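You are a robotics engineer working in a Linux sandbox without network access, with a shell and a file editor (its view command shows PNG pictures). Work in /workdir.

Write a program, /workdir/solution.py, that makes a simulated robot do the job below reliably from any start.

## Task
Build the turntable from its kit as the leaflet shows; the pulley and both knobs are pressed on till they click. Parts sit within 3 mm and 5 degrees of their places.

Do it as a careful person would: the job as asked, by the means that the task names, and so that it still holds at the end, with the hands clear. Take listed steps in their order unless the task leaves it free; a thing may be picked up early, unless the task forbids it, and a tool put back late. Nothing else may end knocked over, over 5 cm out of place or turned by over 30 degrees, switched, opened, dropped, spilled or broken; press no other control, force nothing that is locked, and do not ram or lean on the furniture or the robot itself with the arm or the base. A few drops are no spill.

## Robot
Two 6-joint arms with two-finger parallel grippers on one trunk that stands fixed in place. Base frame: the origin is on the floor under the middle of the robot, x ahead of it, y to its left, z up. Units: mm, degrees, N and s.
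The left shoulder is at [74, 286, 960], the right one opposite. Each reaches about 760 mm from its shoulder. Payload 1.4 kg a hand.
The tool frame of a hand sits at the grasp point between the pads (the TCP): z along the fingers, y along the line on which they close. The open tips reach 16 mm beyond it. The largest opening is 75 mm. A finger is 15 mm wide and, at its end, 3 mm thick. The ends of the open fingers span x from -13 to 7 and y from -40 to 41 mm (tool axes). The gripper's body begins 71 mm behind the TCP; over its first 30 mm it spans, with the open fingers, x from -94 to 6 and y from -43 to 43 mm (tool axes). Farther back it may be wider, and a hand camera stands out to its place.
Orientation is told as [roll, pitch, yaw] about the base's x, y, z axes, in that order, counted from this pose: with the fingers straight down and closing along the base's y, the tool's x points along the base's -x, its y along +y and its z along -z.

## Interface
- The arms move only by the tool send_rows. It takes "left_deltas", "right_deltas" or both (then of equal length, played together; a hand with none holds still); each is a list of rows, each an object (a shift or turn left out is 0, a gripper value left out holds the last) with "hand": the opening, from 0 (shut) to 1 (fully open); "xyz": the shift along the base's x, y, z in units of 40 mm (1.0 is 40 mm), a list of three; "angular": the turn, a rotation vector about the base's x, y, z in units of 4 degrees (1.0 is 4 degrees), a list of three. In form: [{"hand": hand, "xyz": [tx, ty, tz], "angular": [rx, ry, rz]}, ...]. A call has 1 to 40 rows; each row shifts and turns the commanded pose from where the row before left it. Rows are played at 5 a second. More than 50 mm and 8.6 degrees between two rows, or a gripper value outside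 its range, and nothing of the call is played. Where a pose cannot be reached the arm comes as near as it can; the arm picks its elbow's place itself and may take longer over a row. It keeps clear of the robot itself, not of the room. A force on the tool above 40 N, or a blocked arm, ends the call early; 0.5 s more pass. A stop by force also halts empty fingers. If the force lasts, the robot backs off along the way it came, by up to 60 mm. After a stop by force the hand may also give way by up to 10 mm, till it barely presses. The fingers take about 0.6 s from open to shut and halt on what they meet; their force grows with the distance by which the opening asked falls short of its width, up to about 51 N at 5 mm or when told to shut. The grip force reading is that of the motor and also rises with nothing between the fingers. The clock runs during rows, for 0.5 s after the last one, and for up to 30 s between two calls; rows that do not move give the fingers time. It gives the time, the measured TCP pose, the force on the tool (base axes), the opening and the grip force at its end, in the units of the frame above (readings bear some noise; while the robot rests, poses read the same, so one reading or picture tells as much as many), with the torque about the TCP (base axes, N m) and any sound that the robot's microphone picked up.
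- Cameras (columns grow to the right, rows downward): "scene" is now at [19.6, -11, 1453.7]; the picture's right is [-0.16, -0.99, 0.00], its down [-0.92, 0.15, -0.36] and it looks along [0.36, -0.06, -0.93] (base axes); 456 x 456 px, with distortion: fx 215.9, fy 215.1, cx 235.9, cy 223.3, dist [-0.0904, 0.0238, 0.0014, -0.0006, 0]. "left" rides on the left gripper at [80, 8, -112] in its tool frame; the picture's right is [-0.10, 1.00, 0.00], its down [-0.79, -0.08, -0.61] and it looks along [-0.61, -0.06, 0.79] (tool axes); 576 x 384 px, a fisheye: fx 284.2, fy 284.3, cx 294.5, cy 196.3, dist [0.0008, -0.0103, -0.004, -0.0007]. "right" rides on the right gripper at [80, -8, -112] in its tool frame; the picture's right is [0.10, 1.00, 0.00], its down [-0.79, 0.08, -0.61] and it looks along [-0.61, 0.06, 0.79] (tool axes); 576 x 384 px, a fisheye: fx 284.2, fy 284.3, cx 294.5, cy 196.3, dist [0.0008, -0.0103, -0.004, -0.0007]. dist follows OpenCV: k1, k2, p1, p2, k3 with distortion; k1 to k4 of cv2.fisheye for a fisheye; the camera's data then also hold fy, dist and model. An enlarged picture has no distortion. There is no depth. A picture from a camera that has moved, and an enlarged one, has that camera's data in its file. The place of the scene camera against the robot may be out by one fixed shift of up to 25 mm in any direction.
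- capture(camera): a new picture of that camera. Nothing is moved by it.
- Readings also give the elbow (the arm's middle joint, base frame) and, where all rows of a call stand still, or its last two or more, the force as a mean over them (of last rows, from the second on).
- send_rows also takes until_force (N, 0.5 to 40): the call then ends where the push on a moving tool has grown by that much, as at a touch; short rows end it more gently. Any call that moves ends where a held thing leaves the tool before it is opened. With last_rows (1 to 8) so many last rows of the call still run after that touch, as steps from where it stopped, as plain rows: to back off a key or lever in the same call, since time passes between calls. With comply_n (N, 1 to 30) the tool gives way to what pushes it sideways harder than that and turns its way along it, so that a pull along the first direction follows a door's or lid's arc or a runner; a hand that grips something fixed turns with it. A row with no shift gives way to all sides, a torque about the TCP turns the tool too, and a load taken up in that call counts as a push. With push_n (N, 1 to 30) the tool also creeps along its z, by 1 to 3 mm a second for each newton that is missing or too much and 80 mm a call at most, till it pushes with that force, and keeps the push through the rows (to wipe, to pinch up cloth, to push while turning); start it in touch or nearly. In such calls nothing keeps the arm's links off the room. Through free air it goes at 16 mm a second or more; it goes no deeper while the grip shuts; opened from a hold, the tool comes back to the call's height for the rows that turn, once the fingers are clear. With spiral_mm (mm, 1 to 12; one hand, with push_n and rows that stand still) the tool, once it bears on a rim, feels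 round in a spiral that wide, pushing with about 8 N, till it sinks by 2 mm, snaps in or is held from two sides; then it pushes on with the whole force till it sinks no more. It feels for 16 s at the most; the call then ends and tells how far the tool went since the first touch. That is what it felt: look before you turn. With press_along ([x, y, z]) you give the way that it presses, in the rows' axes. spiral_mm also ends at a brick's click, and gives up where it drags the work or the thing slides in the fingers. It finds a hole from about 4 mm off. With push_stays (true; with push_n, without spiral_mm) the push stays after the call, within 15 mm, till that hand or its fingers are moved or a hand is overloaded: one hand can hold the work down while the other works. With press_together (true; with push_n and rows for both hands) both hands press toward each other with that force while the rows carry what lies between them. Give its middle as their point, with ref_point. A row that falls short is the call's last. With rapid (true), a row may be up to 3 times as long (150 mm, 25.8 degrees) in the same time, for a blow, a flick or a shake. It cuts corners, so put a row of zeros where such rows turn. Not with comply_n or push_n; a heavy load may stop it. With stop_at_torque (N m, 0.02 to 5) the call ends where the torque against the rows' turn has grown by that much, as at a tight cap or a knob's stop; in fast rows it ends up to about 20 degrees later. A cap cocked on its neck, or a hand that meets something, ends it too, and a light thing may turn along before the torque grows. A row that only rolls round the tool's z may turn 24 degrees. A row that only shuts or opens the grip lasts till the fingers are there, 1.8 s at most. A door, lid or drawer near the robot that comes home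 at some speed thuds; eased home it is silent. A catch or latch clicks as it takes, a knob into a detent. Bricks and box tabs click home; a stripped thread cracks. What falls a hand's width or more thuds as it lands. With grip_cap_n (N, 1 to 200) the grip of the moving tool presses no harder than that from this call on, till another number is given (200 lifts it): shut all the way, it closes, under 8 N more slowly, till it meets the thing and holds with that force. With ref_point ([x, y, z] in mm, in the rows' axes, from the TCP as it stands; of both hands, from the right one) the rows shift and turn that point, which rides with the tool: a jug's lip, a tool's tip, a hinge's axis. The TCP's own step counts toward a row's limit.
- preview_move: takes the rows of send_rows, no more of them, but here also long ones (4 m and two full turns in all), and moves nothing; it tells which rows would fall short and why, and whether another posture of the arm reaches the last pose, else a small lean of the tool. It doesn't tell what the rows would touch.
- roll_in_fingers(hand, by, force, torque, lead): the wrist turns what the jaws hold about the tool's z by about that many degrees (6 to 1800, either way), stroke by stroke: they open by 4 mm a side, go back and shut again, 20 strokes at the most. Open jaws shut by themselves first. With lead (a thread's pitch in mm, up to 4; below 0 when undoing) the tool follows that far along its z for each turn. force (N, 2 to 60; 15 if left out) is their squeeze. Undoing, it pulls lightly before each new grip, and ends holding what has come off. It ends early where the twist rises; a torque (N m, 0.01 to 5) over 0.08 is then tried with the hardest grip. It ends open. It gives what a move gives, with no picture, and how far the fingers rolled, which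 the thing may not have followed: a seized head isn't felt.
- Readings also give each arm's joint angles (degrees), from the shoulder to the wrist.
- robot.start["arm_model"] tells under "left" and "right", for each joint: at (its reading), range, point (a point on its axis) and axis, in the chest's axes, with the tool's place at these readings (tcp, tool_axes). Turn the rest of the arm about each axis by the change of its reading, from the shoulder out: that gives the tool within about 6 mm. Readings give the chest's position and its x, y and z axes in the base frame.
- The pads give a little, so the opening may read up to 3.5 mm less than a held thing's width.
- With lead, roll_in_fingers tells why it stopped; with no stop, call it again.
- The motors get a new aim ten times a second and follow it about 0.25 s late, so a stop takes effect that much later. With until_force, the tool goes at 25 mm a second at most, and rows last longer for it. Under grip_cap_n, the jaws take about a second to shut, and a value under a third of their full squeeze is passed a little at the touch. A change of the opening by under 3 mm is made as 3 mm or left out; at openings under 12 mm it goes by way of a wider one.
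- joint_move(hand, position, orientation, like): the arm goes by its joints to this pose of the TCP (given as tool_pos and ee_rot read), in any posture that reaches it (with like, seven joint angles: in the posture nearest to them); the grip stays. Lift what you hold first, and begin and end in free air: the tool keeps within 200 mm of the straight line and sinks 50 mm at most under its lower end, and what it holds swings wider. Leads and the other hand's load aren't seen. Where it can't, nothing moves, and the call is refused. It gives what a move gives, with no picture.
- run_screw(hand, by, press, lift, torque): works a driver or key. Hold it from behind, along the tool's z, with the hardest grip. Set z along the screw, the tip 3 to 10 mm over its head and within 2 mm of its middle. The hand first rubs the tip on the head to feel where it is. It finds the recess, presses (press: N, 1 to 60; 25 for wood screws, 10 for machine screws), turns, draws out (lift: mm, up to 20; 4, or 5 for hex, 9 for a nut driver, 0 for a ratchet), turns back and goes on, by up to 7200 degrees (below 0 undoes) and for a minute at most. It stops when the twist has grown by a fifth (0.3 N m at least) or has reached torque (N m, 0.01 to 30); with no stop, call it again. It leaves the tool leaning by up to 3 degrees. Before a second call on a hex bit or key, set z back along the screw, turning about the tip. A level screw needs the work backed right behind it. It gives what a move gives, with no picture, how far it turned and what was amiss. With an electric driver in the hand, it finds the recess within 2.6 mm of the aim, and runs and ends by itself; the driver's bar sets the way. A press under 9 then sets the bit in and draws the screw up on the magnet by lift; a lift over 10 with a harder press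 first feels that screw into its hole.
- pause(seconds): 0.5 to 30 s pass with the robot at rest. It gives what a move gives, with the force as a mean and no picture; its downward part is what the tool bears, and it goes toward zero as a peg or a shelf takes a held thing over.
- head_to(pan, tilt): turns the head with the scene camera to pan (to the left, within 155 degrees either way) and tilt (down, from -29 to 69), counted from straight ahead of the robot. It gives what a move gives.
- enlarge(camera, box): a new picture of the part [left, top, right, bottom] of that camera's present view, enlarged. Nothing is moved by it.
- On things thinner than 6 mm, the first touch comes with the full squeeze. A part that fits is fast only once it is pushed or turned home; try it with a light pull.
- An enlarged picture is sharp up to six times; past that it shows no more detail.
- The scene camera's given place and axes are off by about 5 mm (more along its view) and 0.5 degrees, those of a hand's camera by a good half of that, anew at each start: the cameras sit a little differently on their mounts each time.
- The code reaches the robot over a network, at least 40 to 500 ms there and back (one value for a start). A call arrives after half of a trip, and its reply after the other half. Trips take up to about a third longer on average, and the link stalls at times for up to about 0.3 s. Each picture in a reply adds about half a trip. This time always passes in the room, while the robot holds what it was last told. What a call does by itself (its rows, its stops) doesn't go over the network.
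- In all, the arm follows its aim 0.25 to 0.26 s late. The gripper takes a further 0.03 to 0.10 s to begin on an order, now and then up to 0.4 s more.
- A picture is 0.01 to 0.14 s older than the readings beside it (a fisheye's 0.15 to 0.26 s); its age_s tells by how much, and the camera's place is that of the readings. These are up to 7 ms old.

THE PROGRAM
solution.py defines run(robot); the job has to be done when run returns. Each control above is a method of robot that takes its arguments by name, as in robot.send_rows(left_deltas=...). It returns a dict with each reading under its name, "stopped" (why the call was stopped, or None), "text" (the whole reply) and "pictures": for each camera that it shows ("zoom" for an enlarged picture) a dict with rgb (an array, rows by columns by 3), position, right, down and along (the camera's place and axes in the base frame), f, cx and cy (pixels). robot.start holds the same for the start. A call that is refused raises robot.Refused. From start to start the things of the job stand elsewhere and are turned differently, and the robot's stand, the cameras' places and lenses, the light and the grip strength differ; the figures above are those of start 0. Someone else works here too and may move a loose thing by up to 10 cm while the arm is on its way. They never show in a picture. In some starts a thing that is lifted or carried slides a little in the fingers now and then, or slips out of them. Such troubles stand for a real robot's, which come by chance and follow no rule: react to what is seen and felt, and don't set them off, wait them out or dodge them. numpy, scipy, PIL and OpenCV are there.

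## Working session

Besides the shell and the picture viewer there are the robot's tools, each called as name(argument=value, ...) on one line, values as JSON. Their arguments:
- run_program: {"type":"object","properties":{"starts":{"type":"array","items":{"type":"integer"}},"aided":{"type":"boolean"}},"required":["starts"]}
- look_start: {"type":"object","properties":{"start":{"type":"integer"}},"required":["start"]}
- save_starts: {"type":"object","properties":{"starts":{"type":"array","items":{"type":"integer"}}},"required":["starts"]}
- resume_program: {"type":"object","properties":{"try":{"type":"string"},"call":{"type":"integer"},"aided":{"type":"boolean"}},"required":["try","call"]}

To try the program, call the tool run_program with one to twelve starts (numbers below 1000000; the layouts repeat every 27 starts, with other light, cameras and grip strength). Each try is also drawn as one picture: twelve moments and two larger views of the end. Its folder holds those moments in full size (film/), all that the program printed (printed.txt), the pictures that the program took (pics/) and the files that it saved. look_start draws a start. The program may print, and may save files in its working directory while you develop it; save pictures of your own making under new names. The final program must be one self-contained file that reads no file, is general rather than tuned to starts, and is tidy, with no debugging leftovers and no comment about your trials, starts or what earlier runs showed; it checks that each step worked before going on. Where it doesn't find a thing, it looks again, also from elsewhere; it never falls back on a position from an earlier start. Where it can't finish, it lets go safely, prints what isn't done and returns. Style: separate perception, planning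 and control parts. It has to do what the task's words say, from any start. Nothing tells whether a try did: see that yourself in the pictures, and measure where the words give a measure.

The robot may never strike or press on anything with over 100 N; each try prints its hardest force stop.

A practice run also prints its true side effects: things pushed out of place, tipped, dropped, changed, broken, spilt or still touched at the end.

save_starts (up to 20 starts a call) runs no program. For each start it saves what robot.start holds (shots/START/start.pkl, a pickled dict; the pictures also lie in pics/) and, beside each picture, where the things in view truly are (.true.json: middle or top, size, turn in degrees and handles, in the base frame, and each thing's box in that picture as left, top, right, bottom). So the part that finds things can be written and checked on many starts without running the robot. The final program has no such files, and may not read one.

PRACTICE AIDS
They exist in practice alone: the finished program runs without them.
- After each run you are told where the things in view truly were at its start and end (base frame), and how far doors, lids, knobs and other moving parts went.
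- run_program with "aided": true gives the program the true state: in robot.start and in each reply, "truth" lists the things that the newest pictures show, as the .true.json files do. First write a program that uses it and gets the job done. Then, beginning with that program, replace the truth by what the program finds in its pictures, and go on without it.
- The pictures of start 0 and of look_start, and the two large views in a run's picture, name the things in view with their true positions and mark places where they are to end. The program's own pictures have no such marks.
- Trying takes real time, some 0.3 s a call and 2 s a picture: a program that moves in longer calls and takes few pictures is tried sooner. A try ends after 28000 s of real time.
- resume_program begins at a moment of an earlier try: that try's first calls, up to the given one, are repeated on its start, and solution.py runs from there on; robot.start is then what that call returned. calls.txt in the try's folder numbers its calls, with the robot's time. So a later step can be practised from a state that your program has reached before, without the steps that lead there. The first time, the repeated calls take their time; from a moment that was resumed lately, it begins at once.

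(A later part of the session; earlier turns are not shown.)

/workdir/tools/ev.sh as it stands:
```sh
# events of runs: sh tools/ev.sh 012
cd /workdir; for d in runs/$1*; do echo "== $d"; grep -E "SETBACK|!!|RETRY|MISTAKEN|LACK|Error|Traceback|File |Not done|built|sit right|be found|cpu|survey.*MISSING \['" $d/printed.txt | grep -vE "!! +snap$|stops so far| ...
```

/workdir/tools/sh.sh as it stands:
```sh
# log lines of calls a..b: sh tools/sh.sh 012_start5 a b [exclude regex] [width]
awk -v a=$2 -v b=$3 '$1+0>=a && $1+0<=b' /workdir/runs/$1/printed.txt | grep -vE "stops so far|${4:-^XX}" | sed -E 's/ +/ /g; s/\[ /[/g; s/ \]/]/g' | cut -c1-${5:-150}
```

run_program(starts=[95,102,103,104,105,107,108,119,120,121,122,126])

```text
start 95: the program ran to its end; ended at 1143 s after 794 calls; force stops 0; side effects: none; picture: runs/026_start95/film.png
truly, at the start (base frame, mm): turntable plinth middle [533.0, 43.0, 797.0], turned 100.0 degrees; brass bearing middle [436.0, -231.0, 774.0], turned -67.0 degrees; steel spindle middle [348.0, -65.0, 793.0], turned -52.0 degrees; spoked platter middle [419.0, 424.0, 766.0], turned -153.0 degrees; cork mat middle [648.0, 345.0, 766.0], turned -163.0 degrees; record weight middle [319.0, -316.0, 772.0], turned -150.0 degrees; blue motor middle [301.0, 22.0, 782.0], turned 148.0 degrees; idler wheel middle [300.0, -146.0, 764.0], turned 99.0 degrees; arm pillar middle [659.0, -296.0, 796.0], turned -178.0 degrees; arm rest middle [500.0, -220.0, 793.0], turned -90.0 degrees; tone arm middle [586.0, -253.0, 771.0], turned 0.0 degrees; counterweight ring middle [364.0, -255.0, 766.0], turned -10.0 degrees; brass pulley middle [331.0, -25.0, 767.0], turned -91.0 degrees; cream knob middle [459.0, -398.0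, 763.0], turned -151.0 degrees; cream knob middle [660.0, -236.0, 767.0], turned -96.0 degrees; turntable kit board middle [485.0, 50.0, 766.0], turned -90.0 degrees
truly, at the end (base frame, mm): turntable plinth middle [533.0, 43.0, 797.0], turned 100.0 degrees; steel spindle middle [552.0, 12.0, 823.0], turned -42.0 degrees; spoked platter middle [552.0, 12.0, 822.0], turned -170.0 degrees; cork mat middle [552.0, 12.0, 836.0], turned 157.0 degrees; record weight middle [552.0, 12.0, 857.0], turned -171.0 degrees; blue motor middle [468.0, -79.0, 804.0], turned 118.0 degrees; idler wheel middle [492.0, -73.0, 822.0], turned 29.0 degrees; arm pillar middle [454.0, 139.0, 818.0], turned -138.0 degrees; arm rest middle [535.0, 153.0, 815.0], turned -80.0 degrees; tone arm middle [516.0, 156.0, 845.0], turned 99.0 degrees; counterweight ring middle [425.0, 135.0, 846.0], turned 98.0 degrees; brass pulley middle [468.0, -79.0, 823.0], turned -146.0 degrees; cream knob middle [645.0, -67.0, 809.0], turned -28.0 degrees; cream knob middle [612.0, 130.0, 809.0], turned -46.0 degrees

start 102: the program ran to its end; ended at 930 s after 651 calls; force stops 0; side effects: none; picture: runs/026_start102/film.png
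truly, at the start (base frame, mm): turntable plinth middle [392.0, 38.0, 797.0], turned -93.0 degrees; brass bearing middle [642.0, -158.0, 774.0], turned 150.0 degrees; steel spindle middle [331.0, -240.0, 770.0], turned -106.0 degrees; spoked platter middle [387.0, 369.0, 766.0], turned 178.0 degrees; cork mat middle [650.0, 302.0, 766.0], turned -120.0 degrees; record weight middle [496.0, -355.0, 772.0], turned 116.0 degrees; blue motor middle [359.0, -336.0, 782.0], turned 176.0 degrees; idler wheel middle [323.0, -445.0, 763.0], turned -30.0 degrees; arm pillar middle [631.0, -68.0, 796.0], turned -64.0 degrees; arm rest middle [500.0, -270.0, 793.0], turned -90.0 degrees; tone arm middle [586.0, -303.0, 771.0], turned 0.0 degrees; counterweight ring middle [561.0, -448.0, 762.0], turned 124.0 degrees; cream knob middle [511.0, -145.0, 767.0], turned 100.0 degrees; cream knob middle [302.0, -161.0, 767.0], turned 165.0 degrees; turntable kit board middle [485.0, 0.0, 766.0], turned -90.0 degrees
truly, at the end (base frame, mm): turntable plinth middle [392.0, 38.0, 797.0], turned -93.0 degrees; steel spindle middle [382.0, 73.0, 823.0], turned 7.0 degrees; spoked platter middle [382.0, 73.0, 822.0], turned 177.0 degrees; cork mat middle [382.0, 73.0, 836.0], turned -163.0 degrees; record weight middle [383.0, 74.0, 857.0], turned -176.0 degrees; blue motor middle [482.0, 143.0, 804.0], turned 153.0 degrees; idler wheel middle [456.0, 142.0, 822.0], turned 64.0 degrees; arm pillar middle [449.0, -72.0, 818.0], turned -56.0 degrees; arm rest middle [367.0, -69.0, 815.0], turned -93.0 degrees; tone arm middle [385.0, -77.0, 845.0], turned -92.0 degrees; counterweight ring middle [480.0, -74.0, 846.0], turned 178.0 degrees; brass pulley middle [482.0, 143.0, 823.0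], turned -14.0 degrees; cream knob middle [297.0, -30.0, 809.0], turned 157.0 degrees; cream knob middle [306.0, 170.0, 809.0], turned -58.0 degrees

start 103: the program ran to its end; ended at 1001 s after 848 calls; force stops 0; side effects: none; picture: runs/026_start103/film.png
truly, at the start (base frame, mm): turntable plinth middle [412.0, -4.0, 797.0], turned -90.0 degrees; brass bearing middle [582.0, -273.0, 774.0], turned -88.0 degrees; steel spindle middle [277.0, -166.0, 770.0], turned -100.0 degrees; spoked platter middle [341.0, 296.0, 766.0], turned -90.0 degrees; cork mat middle [552.0, 317.0, 766.0], turned 148.0 degrees; record weight middle [282.0, -369.0, 772.0], turned 82.0 degrees; blue motor middle [385.0, -403.0, 782.0], turned -121.0 degrees; idler wheel middle [612.0, -354.0, 764.0], turned 117.0 degrees; arm pillar middle [561.0, -93.0, 796.0], turned 118.0 degrees; arm rest middle [449.0, -274.0, 793.0], turned -90.0 degrees; tone arm middle [535.0, -306.0, 771.0], turned 0.0 degrees; counterweight ring middle [565.0, -146.0, 766.0], turned 30.0 degrees; brass pulley middle [248.0, -260.0, 767.0], turned -165.0 degrees; cream knob middle [304.0, -428.0, 767.0], turned -43.0 degrees; cream knob middle [369.0, -334.0, 767.0], turned 145.0 degrees; turntable kit board middle [432.0, -4.0, 766.0], turned -90.0 degrees
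truly, at the end (base frame, mm): turntable plinth middle [413.0, -4.0, 797.0], turned -90.0 degrees; steel spindle middle [400.0, 31.0, 823.0], turned -107.0 degrees; spoked platter middle [400.0, 31.0, 822.0], turned 180.0 degrees; cork mat middle [400.0, 31.0, 836.0], turned -122.0 degrees; record weight middle [401.0, 31.0, 857.0], turned 152.0 degrees; idler wheel middle [472.0, 104.0, 822.0], turned -163.0 degrees; arm pillar middle [475.0, -112.0, 818.0], turned 119.0 degrees; arm rest middle [393.0, -112.0, 815.0], turned -90.0 degrees; tone arm middle [412.0, -118.0, 845.0], turned -90.0 degrees; counterweight ring middle [505.0, -112.0, 846.0], turned 20.0 degrees; brass pulley middle [497.0, 106.0, 823.0], turned -84.0 degrees; cream knob middle [320.0, 124.0, 809.0], turned -88.0 degrees; cream knob middle [321.0, -76.0, 809.0], turned -140.0 degrees

start 104: the program ran to its end; ended at 1094 s after 757 calls; force stops 0; side effects: none; picture: runs/026_start104/film.png
truly, at the start (base frame, mm): turntable plinth middle [455.0, 52.0, 797.0], turned -10.0 degrees; brass bearing middle [323.0, -423.0, 774.0], turned -130.0 degrees; steel spindle middle [456.0, -216.0, 793.0], turned 12.0 degrees; spoked platter middle [395.0, 300.0, 766.0], turned -90.0 degrees; cork mat middle [634.0, 329.0, 766.0], turned -14.0 degrees; record weight middle [447.0, -347.0, 772.0], turned -156.0 degrees; blue motor middle [313.0, -219.0, 782.0], turned -178.0 degrees; idler wheel middle [483.0, -153.0, 764.0], turned -30.0 degrees; arm pillar middle [439.0, -417.0, 796.0], turned 176.0 degrees; arm rest middle [500.0, -270.0, 793.0], turned -90.0 degrees; tone arm middle [586.0, -303.0, 771.0], turned 0.0 degrees; counterweight ring middle [335.0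, -150.0, 766.0], turned -136.0 degrees; brass pulley middle [379.0, -434.0, 767.0], turned 130.0 degrees; cream knob middle [463.0, -285.0, 767.0], turned -98.0 degrees; cream knob middle [407.0, -159.0, 767.0], turned 118.0 degrees; turntable kit board middle [485.0, 0.0, 766.0], turned -90.0 degrees
truly, at the end (base frame, mm): turntable plinth middle [455.0, 52.0, 797.0], turned -10.0 degrees; spoked platter middle [418.0, 45.0, 822.0], turned 170.0 degrees; cork mat middle [419.0, 46.0, 836.0], turned -54.0 degrees; record weight middle [418.0, 45.0, 857.0], turned -106.0 degrees; blue motor middle [362.0, 155.0, 804.0], turned -148.0 degrees; idler wheel middle [361.0, 130.0, 822.0], turned -10.0 degrees; arm pillar middle [572.0, 94.0, 818.0], turned 165.0 degrees; arm rest middle [558.0, 13.0, 815.0], turned -10.0 degrees; tone arm middle [567.0, 31.0, 845.0], turned -11.0 degrees; counterweight ring middle [579.0, 124.0, 846.0], turned 133.0 degrees; brass pulley middle [362.0, 155.0, 823.0], turned 170.0 degrees; cream knob middle [510.0, -51.0, 809.0], turned -88.0 degrees; cream knob middle [313.0, -16.0, 809.0], turned 138.0 degrees

start 105: the program ran to its end; ended at 959 s after 730 calls; force stops 0; side effects: none; picture: runs/026_start105/film.png
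truly, at the start (base frame, mm): turntable plinth middle [515.0, 50.0, 797.0], turned -90.0 degrees; brass bearing middle [378.0, -375.0, 774.0], turned -137.0 degrees; steel spindle middle [369.0, -187.0, 793.0], turned -120.0 degrees; spoked platter middle [445.0, 350.0, 766.0], turned -90.0 degrees; cork mat middle [700.0, 382.0, 766.0], turned -140.0 degrees; record weight middle [339.0, -94.0, 771.0], turned 15.0 degrees; blue motor middle [486.0, -276.0, 782.0], turned 141.0 degrees; idler wheel middle [380.0, -285.0, 764.0], turned -150.0 degrees; arm pillar middle [371.0, -27.0, 796.0], turned -95.0 degrees; arm rest middle [550.0, -220.0, 793.0], turned -90.0 degrees; tone arm middle [636.0, -253.0, 771.0], turned 0.0 degrees; counterweight ring middle [430.0, -382.0, 766.0], turned -103.0 degrees; brass pulley middle [589.0, -189.0, 767.0], turned 108.0 degrees; cream knob middle [556.0, -399.0, 763.0], turned -76.0 degrees; cream knob middle [466.0, -141.0, 767.0], turned 49.0 degrees; turntable kit board middle [535.0, 50.0, 766.0], turned -90.0 degrees
truly, at the end (base frame, mm): turntable plinth middle [515.0, 50.0, 797.0], turned -90.0 degrees; spoked platter middle [503.0, 84.0, 822.0], turned 0.0 degrees; cork mat middle [503.0, 84.0, 836.0], turned 171.0 degrees; record weight middle [502.0, 85.0, 857.0], turned 134.0 degrees; blue motor middle [600.0, 160.0, 804.0], turned -136.0 degrees; idler wheel middle [575.0, 157.0, 822.0], turned -80.0 degrees; arm pillar middle [577.0, -58.0, 818.0], turned -74.0 degrees; arm rest middle [495.0, -57.0, 815.0], turned -90.0 degrees; tone arm middle [514.0, -63.0, 845.0], turned -90.0 degrees; counterweight ring middle [609.0, -58.0, 846.0], turned -34.0 degrees; brass pulley middle [600.0, 160.0, 823.0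], turned 159.0 degrees; cream knob middle [423.0, 178.0, 809.0], turned 62.0 degrees; cream knob middle [423.0, -22.0, 809.0], turned 80.0 degrees

start 107: the program ran to its end; ended at 1176 s after 795 calls; force stops 0; side effects: none; picture: runs/026_start107/film.png
truly, at the start (base frame, mm): turntable plinth middle [515.0, 100.0, 797.0], turned -90.0 degrees; brass bearing middle [355.0, -132.0, 774.0], turned 60.0 degrees; steel spindle middle [352.0, 161.0, 793.0], turned -165.0 degrees; spoked platter middle [445.0, 400.0, 766.0], turned -90.0 degrees; cork mat middle [660.0, 415.0, 766.0], turned -163.0 degrees; record weight middle [350.0, -7.0, 772.0], turned -7.0 degrees; blue motor middle [554.0, -268.0, 782.0], turned 160.0 degrees; idler wheel middle [501.0, -351.0, 761.0], turned 90.0 degrees; arm pillar middle [683.0, -124.0, 796.0], turned -171.0 degrees; arm rest middle [550.0, -170.0, 793.0], turned -90.0 degrees; tone arm middle [636.0, -203.0, 771.0], turned 0.0 degrees; counterweight ring middle [595.0, -349.0, 762.0], turned -16.0 degrees; cream knob middle [696.0, -252.0, 767.0], turned -87.0 degrees; cream knob middle [410.0, -290.0, 767.0], turned 132.0 degrees; turntable kit board middle [535.0, 100.0, 766.0], turned -90.0 degrees
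truly, at the end (base frame, mm): turntable plinth middle [515.0, 100.0, 797.0], turned -90.0 degrees; spoked platter middle [503.0, 136.0, 822.0], turned 1.0 degrees; cork mat middle [504.0, 136.0, 836.0], turned 168.0 degrees; record weight middle [504.0, 135.0, 857.0], turned -174.0 degrees; idler wheel middle [575.0, 206.0, 822.0], turned -118.0 degrees; arm pillar middle [577.0, -8.0, 818.0], turned -169.0 degrees; arm rest middle [496.0, -8.0, 815.0], turned -90.0 degrees; tone arm middle [514.0, -15.0, 845.0], turned -88.0 degrees; counterweight ring middle [608.0, -7.0, 846.0], turned 79.0 degrees; brass pulley middle [600.0, 210.0, 823.0], turned -46.0 degrees; cream knob middle [423.0, 28.0, 809.0], turned -37.0 degrees; cream knob middle [423.0, 228.0, 809.0], turned 141.0 degrees

start 108: the program ran to its end; ended at 758 s after 617 calls; force stops 0; side effects: none; picture: runs/026_start108/film.png
truly, at the start (base frame, mm): turntable plinth middle [415.0, -50.0, 797.0], turned -90.0 degrees; brass bearing middle [266.0, -79.0, 774.0], turned 109.0 degrees; steel spindle middle [363.0, -488.0, 793.0], turned -40.0 degrees; spoked platter middle [345.0, 250.0, 766.0], turned -90.0 degrees; cork mat middle [597.0, 272.0, 766.0], turned -176.0 degrees; record weight middle [303.0, -277.0, 772.0], turned 92.0 degrees; blue motor middle [593.0, -129.0, 782.0], turned 33.0 degrees; idler wheel middle [470.0, -474.0, 764.0], turned 28.0 degrees; arm pillar middle [358.0, -238.0, 796.0], turned 13.0 degrees; arm rest middle [450.0, -320.0, 793.0], turned -90.0 degrees; tone arm middle [536.0, -353.0, 771.0], turned 0.0 degrees; counterweight ring middle [591.0, -256.0, 766.0], turned 155.0 degrees; brass pulley middle [409.0, -369.0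, 767.0], turned -46.0 degrees; cream knob middle [251.0, -184.0, 767.0], turned -123.0 degrees; cream knob middle [488.0, -344.0, 767.0], turned -62.0 degrees; turntable kit board middle [435.0, -50.0, 766.0], turned -90.0 degrees
truly, at the end (base frame, mm): turntable plinth middle [415.0, -50.0, 797.0], turned -90.0 degrees; steel spindle middle [402.0, -16.0, 823.0], turned -20.0 degrees; spoked platter middle [402.0, -16.0, 822.0], turned 180.0 degrees; cork mat middle [403.0, -16.0, 836.0], turned 145.0 degrees; record weight middle [403.0, -15.0, 857.0], turned 72.0 degrees; blue motor middle [500.0, 60.0, 804.0], turned 43.0 degrees; idler wheel middle [475.0, 57.0, 822.0], turned 148.0 degrees; arm pillar middle [477.0, -158.0, 818.0], turned 63.0 degrees; arm rest middle [395.0, -157.0, 815.0], turned -90.0 degrees; tone arm middle [414.0, -163.0, 845.0], turned -90.0 degrees; counterweight ring middle [509.0, -157.0, 846.0], turned 123.0 degrees; brass pulley middle [500.0, 60.0, 823.0], turned -67.0 degrees; cream knob middle [323.0, 78.0, 809.0], turned -112.0 degrees; cream knob middle [323.0, -122.0, 809.0], turned -32.0 degrees

start 119: the program ran to its end; ended at 1085 s after 791 calls; force stops 0; side effects: none; picture: runs/026_start119/film.png
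truly, at the start (base frame, mm): turntable plinth middle [415.0, -100.0, 797.0], turned -90.0 degrees; brass bearing middle [254.0, 8.0, 774.0], turned -135.0 degrees; steel spindle middle [453.0, -545.0, 784.0], turned -114.0 degrees; spoked platter middle [345.0, 200.0, 766.0], turned -90.0 degrees; cork mat middle [609.0, 246.0, 766.0], turned -95.0 degrees; record weight middle [274.0, -497.0, 772.0], turned 74.0 degrees; blue motor middle [267.0, -193.0, 782.0], turned 166.0 degrees; idler wheel middle [329.0, -303.0, 764.0], turned -81.0 degrees; arm pillar middle [302.0, -429.0, 796.0], turned -28.0 degrees; arm rest middle [450.0, -370.0, 793.0], turned -90.0 degrees; tone arm middle [536.0, -403.0, 771.0], turned 0.0 degrees; counterweight ring middle [566.0, -267.0, 766.0], turned 11.0 degrees; brass pulley middle [390.0, -327.0, 767.0], turned 158.0 degrees; cream knob middle [257.0, -281.0, 767.0], turned -175.0 degrees; cream knob middle [541.0, -558.0, 762.0], turned 158.0 degrees; turntable kit board middle [435.0, -100.0, 766.0], turned -90.0 degrees
truly, at the end (base frame, mm): turntable plinth middle [415.0, -100.0, 797.0], turned -90.0 degrees; steel spindle middle [403.0, -66.0, 823.0], turned -73.0 degrees; spoked platter middle [402.0, -66.0, 822.0], turned 180.0 degrees; cork mat middle [403.0, -66.0, 836.0], turned 6.0 degrees; record weight middle [403.0, -66.0, 857.0], turned 129.0 degrees; blue motor middle [499.0, 10.0, 804.0], turned -113.0 degrees; idler wheel middle [475.0, 7.0, 822.0], turned 49.0 degrees; arm pillar middle [476.0, -208.0, 818.0], turned -13.0 degrees; arm rest middle [395.0, -208.0, 815.0], turned -90.0 degrees; tone arm middle [414.0, -213.0, 845.0], turned -90.0 degrees; counterweight ring middle [508.0, -207.0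, 846.0], turned -59.0 degrees; brass pulley middle [499.0, 10.0, 823.0], turned 129.0 degrees; cream knob middle [323.0, 28.0, 809.0], turned -65.0 degrees; cream knob middle [323.0, -172.0, 809.0], turned -153.0 degrees

start 120: the program ran to its end; ended at 799 s after 661 calls; force stops 0; side effects: none; picture: runs/026_start120/film.png
truly, at the start (base frame, mm): turntable plinth middle [483.0, -33.0, 797.0], turned -163.0 degrees; brass bearing middle [400.0, -225.0, 774.0], turned 121.0 degrees; steel spindle middle [321.0, -489.0, 793.0], turned -174.0 degrees; spoked platter middle [398.0, 292.0, 766.0], turned 68.0 degrees; cork mat middle [642.0, 319.0, 766.0], turned -133.0 degrees; record weight middle [360.0, -414.0, 772.0], turned 70.0 degrees; blue motor middle [307.0, -252.0, 782.0], turned -97.0 degrees; idler wheel middle [291.0, -424.0, 763.0], turned 2.0 degrees; arm pillar middle [661.0, -389.0, 796.0], turned -176.0 degrees; arm rest middle [500.0, -320.0, 793.0], turned -90.0 degrees; tone arm middle [586.0, -353.0, 771.0], turned 0.0 degrees; counterweight ring middle [523.0, -446.0, 766.0], turned 132.0 degrees; cream knob middle [445.0, -500.0, 762.0], turned -155.0 degrees; cream knob middle [454.0, -291.0, 767.0], turned -110.0 degrees; turntable kit board middle [485.0, -50.0, 766.0], turned -90.0 degrees
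truly, at the end (base frame, mm): turntable plinth middle [483.0, -33.0, 797.0], turned -163.0 degrees; steel spindle middle [513.0, -11.0, 823.0], turned -104.0 degrees; spoked platter middle [513.0, -10.0, 822.0], turned 16.0 degrees; cork mat middle [513.0, -11.0, 836.0], turned -167.0 degrees; record weight middle [513.0, -10.0, 857.0], turned -94.0 degrees; blue motor middle [613.0, -82.0, 804.0], turned -90.0 degrees; idler wheel middle [602.0, -59.0, 822.0], turned 10.0 degrees; arm pillar middle [398.0, -123.0, 818.0], turned -139.0 degrees; arm rest middle [374.0, -45.0, 815.0], turned 17.0 degrees; tone arm middle [374.0, -64.0, 845.0], turned -164.0 degrees; counterweight ring middle [407.0, -152.0, 846.0], turned -32.0 degrees; brass pulley middle [613.0, -82.0, 823.0], turned -154.0 degrees; cream knob middle [579.0, 92.0, 809.0], turned -26.0 degrees; cream knob middle [388.0, 34.0, 809.0], turned -124.0 degrees

start 121: the program ran to its end; ended at 1465 s after 983 calls; force stops 0; side effects: none; picture: runs/026_start121/film.png
truly, at the start (base frame, mm): turntable plinth middle [463.0, -11.0, 797.0], turned -87.0 degrees; brass bearing middle [251.0, 103.0, 774.0], turned -117.0 degrees; steel spindle middle [377.0, -208.0, 770.0], turned -78.0 degrees; spoked platter middle [345.0, 300.0, 766.0], turned -90.0 degrees; cork mat middle [628.0, 308.0, 766.0], turned 75.0 degrees; record weight middle [269.0, -421.0, 772.0], turned -177.0 degrees; blue motor middle [347.0, -476.0, 766.0], turned -4.0 degrees; idler wheel middle [612.0, -344.0, 764.0], turned 91.0 degrees; arm pillar middle [253.0, -156.0, 796.0], turned -14.0 degrees; arm rest middle [450.0, -270.0, 793.0], turned -90.0 degrees; tone arm middle [536.0, -303.0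, 771.0], turned 0.0 degrees; counterweight ring middle [293.0, -79.0, 766.0], turned -99.0 degrees; brass pulley middle [246.0, -296.0, 767.0], turned 117.0 degrees; cream knob middle [381.0, -364.0, 767.0], turned 156.0 degrees; cream knob middle [596.0, -263.0, 767.0], turned -68.0 degrees; turntable kit board middle [435.0, 0.0, 766.0], turned -90.0 degrees
truly, at the end (base frame, mm): turntable plinth middle [463.0, -11.0, 797.0], turned -87.0 degrees; steel spindle middle [450.0, 23.0, 823.0], turned 73.0 degrees; spoked platter middle [450.0, 23.0, 822.0], turned -87.0 degrees; cork mat middle [450.0, 23.0, 836.0], turned 39.0 degrees; record weight middle [451.0, 24.0, 857.0], turned -174.0 degrees; blue motor middle [542.0, 103.0, 804.0], turned 104.0 degrees; idler wheel middle [517.0, 99.0, 822.0], turned 94.0 degrees; arm pillar middle [531.0, -115.0, 818.0], turned -80.0 degrees; arm rest middle [449.0, -120.0, 815.0], turned -87.0 degrees; tone arm middle [467.0, -125.0, 845.0], turned -86.0 degrees; counterweight ring middle [561.0, -113.0, 846.0], turned -145.0 degrees; brass pulley middle [542.0, 103.0, 823.0], turned 45.0 degrees; cream knob middle [364.0, 112.0, 809.0], turned 129.0 degrees; cream knob middle [375.0, -87.0, 809.0], turned -16.0 degrees

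start 122: the program ran to its end; ended at 873 s after 657 calls; force stops 0; side effects: none; picture: runs/026_start122/film.png
truly, at the start (base frame, mm): turntable plinth middle [533.0, 43.0, 797.0], turned 100.0 degrees; brass bearing middle [436.0, -231.0, 774.0], turned -67.0 degrees; steel spindle middle [348.0, -65.0, 793.0], turned -52.0 degrees; spoked platter middle [419.0, 424.0, 766.0], turned -153.0 degrees; cork mat middle [648.0, 345.0, 766.0], turned -163.0 degrees; record weight middle [319.0, -316.0, 772.0], turned -150.0 degrees; blue motor middle [301.0, 22.0, 782.0], turned 148.0 degrees; idler wheel middle [300.0, -146.0, 764.0], turned 99.0 degrees; arm pillar middle [659.0, -296.0, 796.0], turned -178.0 degrees; arm rest middle [500.0, -220.0, 793.0], turned -90.0 degrees; tone arm middle [586.0, -253.0, 771.0], turned 0.0 degrees; counterweight ring middle [364.0, -255.0, 766.0], turned -10.0 degrees; brass pulley middle [331.0, -25.0, 767.0], turned -91.0 degrees; cream knob middle [459.0, -399.0, 763.0], turned -151.0 degrees; cream knob middle [660.0, -236.0, 767.0], turned -96.0 degrees; turntable kit board middle [485.0, 50.0, 766.0], turned -90.0 degrees
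truly, at the end (base frame, mm): turntable plinth middle [533.0, 43.0, 797.0], turned 100.0 degrees; steel spindle middle [552.0, 11.0, 823.0], turned -21.0 degrees; spoked platter middle [552.0, 11.0, 822.0], turned -170.0 degrees; cork mat middle [552.0, 11.0, 836.0], turned 157.0 degrees; record weight middle [552.0, 11.0, 857.0], turned -60.0 degrees; blue motor middle [468.0, -79.0, 804.0], turned 118.0 degrees; idler wheel middle [493.0, -72.0, 822.0], turned 39.0 degrees; arm pillar middle [455.0, 139.0, 818.0], turned -138.0 degrees; arm rest middle [535.0, 153.0, 815.0], turned -80.0 degrees; tone arm middle [516.0, 157.0, 845.0], turned 100.0 degrees; counterweight ring middle [425.0, 134.0, 846.0], turned -124.0 degrees; brass pulley middle [468.0, -79.0, 823.0], turned -71.0 degrees; cream knob middle [645.0, -68.0, 809.0], turned -26.0 degrees; cream knob middle [612.0, 130.0, 809.0], turned -56.0 degrees

start 126: the program ran to its end; ended at 1103 s after 662 calls; force stops 0; side effects: none; picture: runs/026_start126/film.png
truly, at the start (base frame, mm): turntable plinth middle [465.0, -100.0, 797.0], turned -90.0 degrees; brass bearing middle [401.0, -444.0, 774.0], turned 60.0 degrees; steel spindle middle [373.0, -545.0, 784.0], turned 102.0 degrees; spoked platter middle [395.0, 200.0, 766.0], turned -90.0 degrees; cork mat middle [637.0, 192.0, 766.0], turned -43.0 degrees; record weight middle [308.0, -521.0, 772.0], turned 43.0 degrees; blue motor middle [384.0, -287.0, 782.0], turned 92.0 degrees; idler wheel middle [301.0, -276.0, 764.0], turned -25.0 degrees; arm pillar middle [719.0, -426.0, 764.0], turned -94.0 degrees; arm rest middle [500.0, -370.0, 793.0], turned -90.0 degrees; tone arm middle [586.0, -403.0, 771.0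], turned 0.0 degrees; counterweight ring middle [471.0, -433.0, 766.0], turned -73.0 degrees; cream knob middle [453.0, -530.0, 767.0], turned -92.0 degrees; cream knob middle [409.0, -366.0, 767.0], turned -147.0 degrees; turntable kit board middle [485.0, -100.0, 766.0], turned -90.0 degrees
truly, at the end (base frame, mm): turntable plinth middle [465.0, -100.0, 797.0], turned -90.0 degrees; steel spindle middle [453.0, -66.0, 823.0], turned 170.0 degrees; spoked platter middle [452.0, -66.0, 822.0], turned -90.0 degrees; cork mat middle [452.0, -66.0, 836.0], turned -83.0 degrees; record weight middle [453.0, -65.0, 857.0], turned 103.0 degrees; blue motor middle [550.0, 10.0, 804.0], turned 101.0 degrees; idler wheel middle [525.0, 7.0, 822.0], turned -65.0 degrees; arm pillar middle [527.0, -208.0, 818.0], turned -44.0 degrees; arm rest middle [445.0, -208.0, 815.0], turned -90.0 degrees; tone arm middle [464.0, -214.0, 845.0], turned -89.0 degrees; counterweight ring middle [558.0, -206.0, 846.0], turned -83.0 degrees; brass pulley middle [550.0, 10.0, 823.0], turned 134.0 degrees; cream knob middle [373.0, 28.0, 809.0], turned -12.0 degrees; cream knob middle [373.0, -172.0, 809.0], turned -177.0 degrees
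```

```bash
cd /workdir; sh tools/ev.sh 026 130 70
```

```text
== runs/026_start102
The turntable is built.
651x930 cpu 137
== runs/026_start103
119x162 SETBACK the spindle isn't where it was seen
148x219 SETBACK the spindle is no longer where it was
217x306 SETBACK the fingers didn't close on the spindle
2x 265 380 RETRY spindle
532x674 !! stopped in row 6 (left hand): the held thing left the tool; the commanded p
533x675 SETBACK the platter slipped out of the fingers
The turntable is built.
848x1001 cpu 207
== runs/026_start104
160x241 RETRY spindle
2x 568 801 RETRY tone arm
618x873 SETBACK the tone arm isn't where it was set down
The turntable is built.
757x1094 cpu 134
== runs/026_start105
The turntable is built.
730x959 cpu 132
== runs/026_start107
43x116 SETBACK the bearing isn't where it was seen
The turntable is built.
795x1176 cpu 200
== runs/026_start108
2x 14 8 survey MISSING ['knob']
The turntable is built.
617x758 cpu 116
== runs/026_start119
43x114 SETBACK the bearing is no longer where it was
69x176 SETBACK the fingers didn't close on the bearing
83x186 survey MISSING ['bearing']
333x541 SETBACK the knob isn't where it was set down
2x 643 920 RETRY tone arm
689x968 SETBACK the weight isn't where it was seen
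The turntable is built.
791x1085 cpu 247
== runs/026_start120
The turntable is built.
661x799 cpu 128
== runs/026_start121
43x116 SETBACK the bearing is no longer where it was
68x174 SETBACK the fingers didn't close on the bearing
3x 89 227 SETBACK the bearing is no longer where it was
145x372 survey MISSING ['bearing']
494x868 !! stopped in row 5 (right hand): the held thing left the tool; the commanded 
495x870 SETBACK the knob slipped out of the fingers
757x1193 !! stopped in row 7 (right hand): the held thing left the tool; the commanded 
758x1195 SETBACK the tone arm slipped out of the fingers
822x1276 !! stopped in row 6 (right hand): the held thing left the tool; the commanded 
823x1278 SETBACK the weight slipped out of the fingers
849x1307 !! stopped in row 6 (right hand): the held thing left the tool; the commanded 
850x1309 SETBACK the weight slipped out of the fingers
876x1338 !! stopped in row 7 (right hand): the held thing left the tool; the commanded 
877x1340 SETBACK the weight slipped out of the fingers
The turntable is built.
983x1465 cpu 354
== runs/026_start122
The turntable is built.
657x873 cpu 132
== runs/026_start126
560x940 RETRY tone arm
The turntable is built.
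662x1103 cpu 126
== runs/026_start95
133x206 SETBACK the spindle can't be made out in the fingers
137x224 SETBACK the left hand didn't get where it was to go
741x1058 !! stopped in row 13 (right hand): the held thing left the tool; the commanded thud
742x1060 SETBACK the ring slipped out of the fingers
The turntable is built.
794x1142 cpu 170
```

View /workdir/runs/026_start121/film.png

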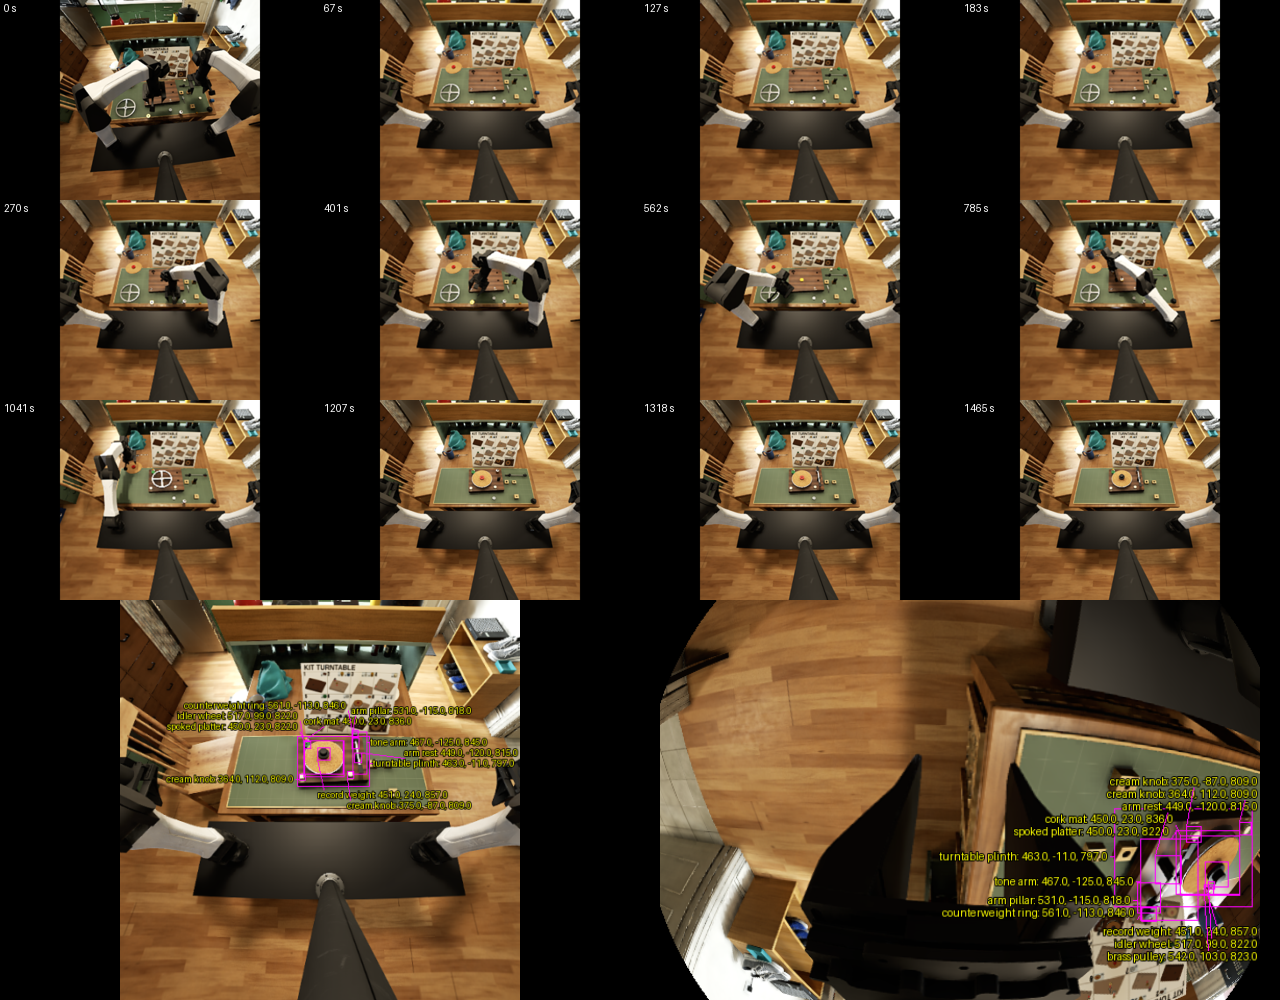

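```bash
cd /workdir && sh tools/sh.sh 026_start121 14 200 'mount|plinth|survey' 150 | head -90
```

```text
 18 50 loc #1 0.53,0.53/979 [28. 152.6 169.8] d [-7.3 -8.6 1.1] 1.2 F [1.5 0.4 0.1] gap 75.1
 22 54 loc #4 0.56,0.56/755 [58.1 242.5 172.4] d [-0.3 -2.8 1.5] 0.3 F [1.6 0.1 0.6] gap 75.1
 24 60 loc #6 0.49,0.49/1003 [-41.8 86.4 169.] d [0.9 -1.1 -0.] 0.8 F [-0.4 0.1 0.3] gap 75.1
 29 74 loc #9 0.43,0.43/1163 [28. -158.7 167.4] d [-6.5 -14.1 -2.] 3.6 F [0.8 0.4 0.2] gap 75.1
 33 79 loc #12 0.55,0.55/711 [66.9 -233.1 167.9] d [-0.3 3.1 -1.2] 0.8 F [0.4 -0.4 0.8] gap 75.1
 35 84 loc #14 0.43,0.44/990 [-27. -83.1 170.] d [1.2 -1. -0.5] 0.9 F [0.6 -0.4 0.5] gap 75.1
 35 84 leg bearing left [26. -0. 24.5] ax[-60. 0.] lean 13 cost 6.4 b 0 0.1s
 39 103 loc #16 0.49,0.49/897 [-180.7 -58.2 59.] d [2.8 -0.2 -2.] 0.6 F [0.7 -0.3 0.1] gap 60.0
 40 103 track True #180 0.43,0.39/274 [-215.8 -61. 1.6] t74.7 free [-216.6 -61. 4.5] t74.8
 40 103 kinds bearing 0.19 idler 0.15
 40 103 inspect True #18 0.11,0.46,0.43,0.43,0.19,0.20,0.06,0.06,0.43,0.43,0.11,0.43,0.04,0.04,0.04,0.05,0.05,0.05,0.05,0.05,0.09,0.10,0.11,0.11,0.12,
 40 103 leg bearing left [26.9 -0.3 23.1] ax[-64.8 1.2] lean 10 cost 7.8 b 1 4.1s
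 42 116 loc #182 0.48,0.48/761 [-186.4 -62. 32.1] d [-0.3 0.3 -0.3] 0.1 F [0.9 0.8 0.3] gap 60.0
 43 116 track False #184 0.18,0.18/419 [-215.8 -61. 1.6] t74.7 free [-216. -60.9 1.7] t73.4
 43 116 SETBACK the bearing is no longer where it was
 57 128 leg bearing right [26. -0. 24.5] ax[-60. 0.] lean 14 cost 6.4 b 0 0.0s
 59 159 loc #186 0.43,0.43/835 [-180.2 -61.3 60.9] d [4.2 -0.3 -0.1] 0.9 F [-0.5 -1.6 -0.7] gap 60.0
 60 159 track True #350 0.47/300 [-217.4 -61.8 8.9] t76.2 free [-217.4 -61.8 8.9] t76.2
 60 159 kinds bearing 0.20 idler 0.20
 60 159 inspect True #188 0.13,0.48,0.44,0.44,0.20,0.20,0.10,0.10,0.43,0.44,0.11,0.11,0.06,0.06,0.06,0.06,0.07,0.07,0.07,0.08,0.12,0.13,0.13,0.13,0.13
 60 159 leg bearing right [26. -0. 24.5] ax[-60. 0.] lean 16 cost 6.5 b 0 0.0s
 62 167 loc #351 0.45,0.45/625 [-187.1 -61.7 38.5] d [-0.6 0.2 0.5] 0.3 F [0.8 0. -0.8] gap 60.0
 63 167 track True #353 0.44,0.43/391 [-215.7 -62. 1.9] t75.2 free [-217.2 -62.1 7.8] t75.3
 65 170 loc #355 0.44,0.45/510 [-185.1 -61.5 18.8] d [-0.3 -0.2 0.] 0.1 F [1.4 0.4 1.7] gap 60.0
 66 170 track True #357 0.36,0.36/390 [-215.7 -62.1 1.2] t73.4 free [-215.6 -62. 0.8] t73.5
 68 174 SETBACK the fingers didn't close on the bearing
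 82 184 leg bearing left [26. -0. 24.5] ax[-60. 0.] lean 13 cost 10.2 b 0 0.1s
 85 214 loc #359 0.49,0.49/893 [-183.6 -59.4 60.1] d [0.4 -0.1 -0.7] 0.4 F [-1.2 0.5 0.7] gap 60.0
 86 214 track True #529 0.45,0.40/275 [-215.9 -61.7 1.4] t74.1 free [-217.1 -61.1 5.8] t74.1
 86 214 kinds bearing 0.19 ring 0.15
 86 214 inspect True #361 0.06,0.45,0.43,0.43,0.13,0.15,0.07,0.08,0.43,0.43,0.09,0.32,0.05,0.05,0.04,0.05,0.04,0.05,0.04,0.04,0.06,0.06,0.12,0.12,0.11
 86 214 leg bearing left [26.7 -0.4 23.5] ax[-64.3 0.3] lean 10 cost 10.3 b 1 4.1s
 88 227 loc #531 0.47,0.47/760 [-186.5 -61.5 32.5] d [-0.5 -0.2 -0.1] 0.0 F [-0.2 0.6 0.8] gap 60.0
 89 227 track False #533 0.20,0.20/320 [-215.9 -61.7 1.4] t74.1 free [-217.1 -60.7 0.7] t72.4
 89 227 SETBACK the bearing is no longer where it was
 103 240 leg bearing right [26. -0. 24.5] ax[-60. 0.] lean 14 cost 14.4 b 1 3.0s
 105 270 loc #535 0.44,0.45/819 [-183.1 -60.7 59.9] d [0.9 -0.1 -0.2] 0.6 F [-1.3 0. 0.6] gap 60.3
 106 270 track True #699 0.45,0.43/274 [-215.8 -61.4 2.] t75.6 free [-216. -61.3 2.9] t75.6
 106 270 kinds bearing 0.18 idler 0.20
 106 270 inspect True #537 0.12,0.48,0.41,0.41,0.20,0.20,0.09,0.08,0.41,0.41,0.14,0.13,0.07,0.07,0.05,0.06,0.06,0.06,0.06,0.07,0.12,0.12,0.14,0.13,0.1
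 106 270 leg bearing right [27.1 -0.7 22.6] ax[-66.1 1.2] lean 9 cost 15.6 b 2 14.6s
 108 293 loc #701 0.43,0.43/671 [-186.2 -61.2 33.2] d [-0.8 0.2 0.5] 0.3 F [0.7 -0.5 0.1] gap 60.3
 109 293 track False #703 0.21,0.23/321 [-215.8 -61.4 2.] t75.6 free [-217.4 -61.7 1.2] t74.0
 109 293 SETBACK the bearing is no longer where it was
 123 304 leg bearing left [24.6 -0. 26.7] ax[-55. 0.] lean 20 cost 20.8 b 1 3.1s
 125 336 loc #705 0.50,0.50/710 [-182.6 136.2 62.] d [1.8 0.4 1.] 0.3 F [0.2 0.8 -0.1] gap 51.0
 126 336 track True #875 0.49,0.48/426 [-186.5 136.3 8.] t92.0 free [-186.6 136.7 10.8] t92.0
 126 336 kinds bearing 0.24 idler 0.22
 126 336 inspect True #707 0.19,0.41,0.20,0.20,0.23,0.47,0.15,0.16,0.15,0.16,0.22,0.20,0.14,0.14,0.08,0.08,0.07,0.08,0.08,0.09,0.08,0.09,0.10,0.10,0.1
 126 336 leg bearing left [-23.6 -0. 5.3] ax[100. 0.] lean 8 cost 24.0 b 2 14.3s
 128 359 loc #877 0.56,0.56/567 [-209.3 136.3 45.2] d [0.4 -0.1 1.] 0.3 F [1.3 0.4 0.] gap 51.0
 130 361 loc #879 0.59,0.59/465 [-220.8 138.2 32.5] d [-2.1 -0.5 -0.1] 0.2 F [-2.6 -0.6 2.5] gap 60.0
 131 361 track False #881 0.08,0.07/398 [-186.5 136.3 8.] t92.0 free [-186. 136. 8.4] t92.9
 131 361 SETBACK the bearing is no longer where it was
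 147 401 loc #883 0.49,0.49/741 [-166.7 68.9 185.4] d [-1.1 0. 0.5] 0.2 F [0.2 0.2 0.8] gap 60.3
 148 401 SEARCH [-201.5 136.3 0.] 0s bearing [-183 102 16] t8 0.86 MISSING []
 148 401 leg bearing right [-0. -0. 38.] ax[0. 0.] lean 8 cost 9.1 b 0 0.1s
 150 410 loc #885 0.58,0.58/415 [-185.1 95.8 73.] d [-0.9 -3.2 -2.5] 0.5 F [0.8 -1.3 0.8] gap 60.3
 151 410 track True #888 0.77,0.71/315 [-183.5 101.4 0.] t0.0 free [-183.8 100.8 0.7] t0.6
 151 410 kinds bearing 0.62 ring 0.09
 151 410 inspect True #887 0.77,0.77,0.71/315 bearing [-183.5 101.4 0.] t0.0
 151 410 leg bearing right [2.5 -0. 37.9] ax[-5. 0.] lean 5 cost 8.6 b 0 0.1s
 153 413 loc #890 0.59,0.59/324 [-182.9 100.2 49.4] d [0.9 -0.7 -0.7] 0.2 F [-0.8 -1.9 -0.2] gap 60.3
 154 413 track True #892 0.82,0.75/314 [-183.5 101.4 0.] t0.0 free [-183.7 101. 0.5] t0.6
 156 415 loc #894 0.63,0.62/284 [-184.3 101.5 38.6] d [0.1 -0.2 -0.3] 0.1 F [0.2 -1.3 0.3] gap 60.3
 157 415 track True #896 0.85,0.77/317 [-183.6 101. 0.5] t0.5 free [-183.6 101. 0.5] t0.5
 158 417 grip 31.0 53.0 [3.4 0.2 36.4] ax[-5.4 -0.3]
 160 419 loc #898 0.54,0.54/338 [-184.8 100.4 58.3] d [0.1 -0.7 -0.7] 0.2 F [0.6 -0.4 -2.2] gap 31.0
 161 419 held #900 0.10,0.77/364 [1.2 0.2 35.1] ax[-5. -0.1] at [-184.4 102. 23.2] t0.4
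 161 419 next [-41.4 -415. 0.] t0.0 lean 5 False 3.0s
 163 431 loc #902 0.56,0.56/449 [-42. -415. 53.4] d [-0.9 -0.2 0.3] 0.1 F [-0.7 0.9 -0.1] gap 31.0
 165 432 loc #904 0.58,0.58/415 [-42.6 -414.7 47.] d [-0. -0. 0.] 0.1 F [0.2 0. -0.8] gap 31.0
 166 432 held #906 0.83,0.83/362 [1. 0.1 35.4] ax[-5. 0.1] at [-40.5 -415.6 11.6] t0.6
 168 435 loc #908 0.56,0.56/392 [-42.5 -414.4 37.8] d [-0.2 0.1 0.] 0.1 F [0.5 0.7 -0.5] gap 31.0
 169 435 held #910 0.78,0.78/366 [1.2 0.1 35.1] ax[-5.1 0.] at [-40.6 -415. 2.7] t0.3
 171 437 loc #912 0.58,0.58/387 [-43.8 -414.3 34.5] d [0. -0.4 0.2] 0.1 F [-0.1 0.2 1.8] gap 31.0
 172 437 held #914 0.79,0.79/366 [1.2 0.1 35.2] ax[-5.1 0.1] at [-41.8 -415. -0.7] t0.3
 172 437 lower to -1.5 at [-0.4 0. -0.7] [-0.1 -0.2 0.] F [-0.1 0.2 1.8] 
 176 442 loc #916 0.58,0.58/475 [-45.8 -413.6 57.7] d [-0.4 -0.5 -0.3] 0.1 F [-0.3 -0.7 -0.8] gap 47.8
 177 442 track True #919 0.84,0.81/315 [-42. -414.8 0.] t0.0 free [-41.7 -414.8 -0.7] t0.2
 177 442 kinds bearing 0.71 idler 0.11
 177 442 inspect True #918 0.84,0.84,0.81/315 bearing [-42. -414.8 0.] t0.0
 177 442 leg bearing right [-0. -0. 38.] ax[0. 0.] lean 0 cost 8.4 b 0 0.1s
 179 445 loc #921 0.55,0.55/522 [-41.2 -415. 73.9] d [0.6 -0.6 -0.1] 0.2 F [-1.2 0.6 -0.4] gap 60.0
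 180 445 track True #924 0.86,0.84/296 [-42.1 -414.7 0.] t0.0 free [-41.9 -415. -0.5] t0.4
 180 445 kinds bearing 0.76 motor 0.12
 180 445 inspect True #923 0.86,0.86,0.84/296 bearing [-42.1 -414.7 0.] t0.0
 180 445 leg bearing right [-0. -0. 38.] ax[0. 0.] lean 0 cost 8.4 b 0 0.1s
 182 448 loc #926 0.56,0.57/454 [-42. -414.6 50.4] d [-0.3 -0.5 0.2] 0.0 F [-1.1 -0.6 0.9] gap 60.0
 183 448 track True #928 0.85,0.82/304 [-42. -414.7 0.] t0.0 free [-41.8 -414.7 -0.4] t0.2
```

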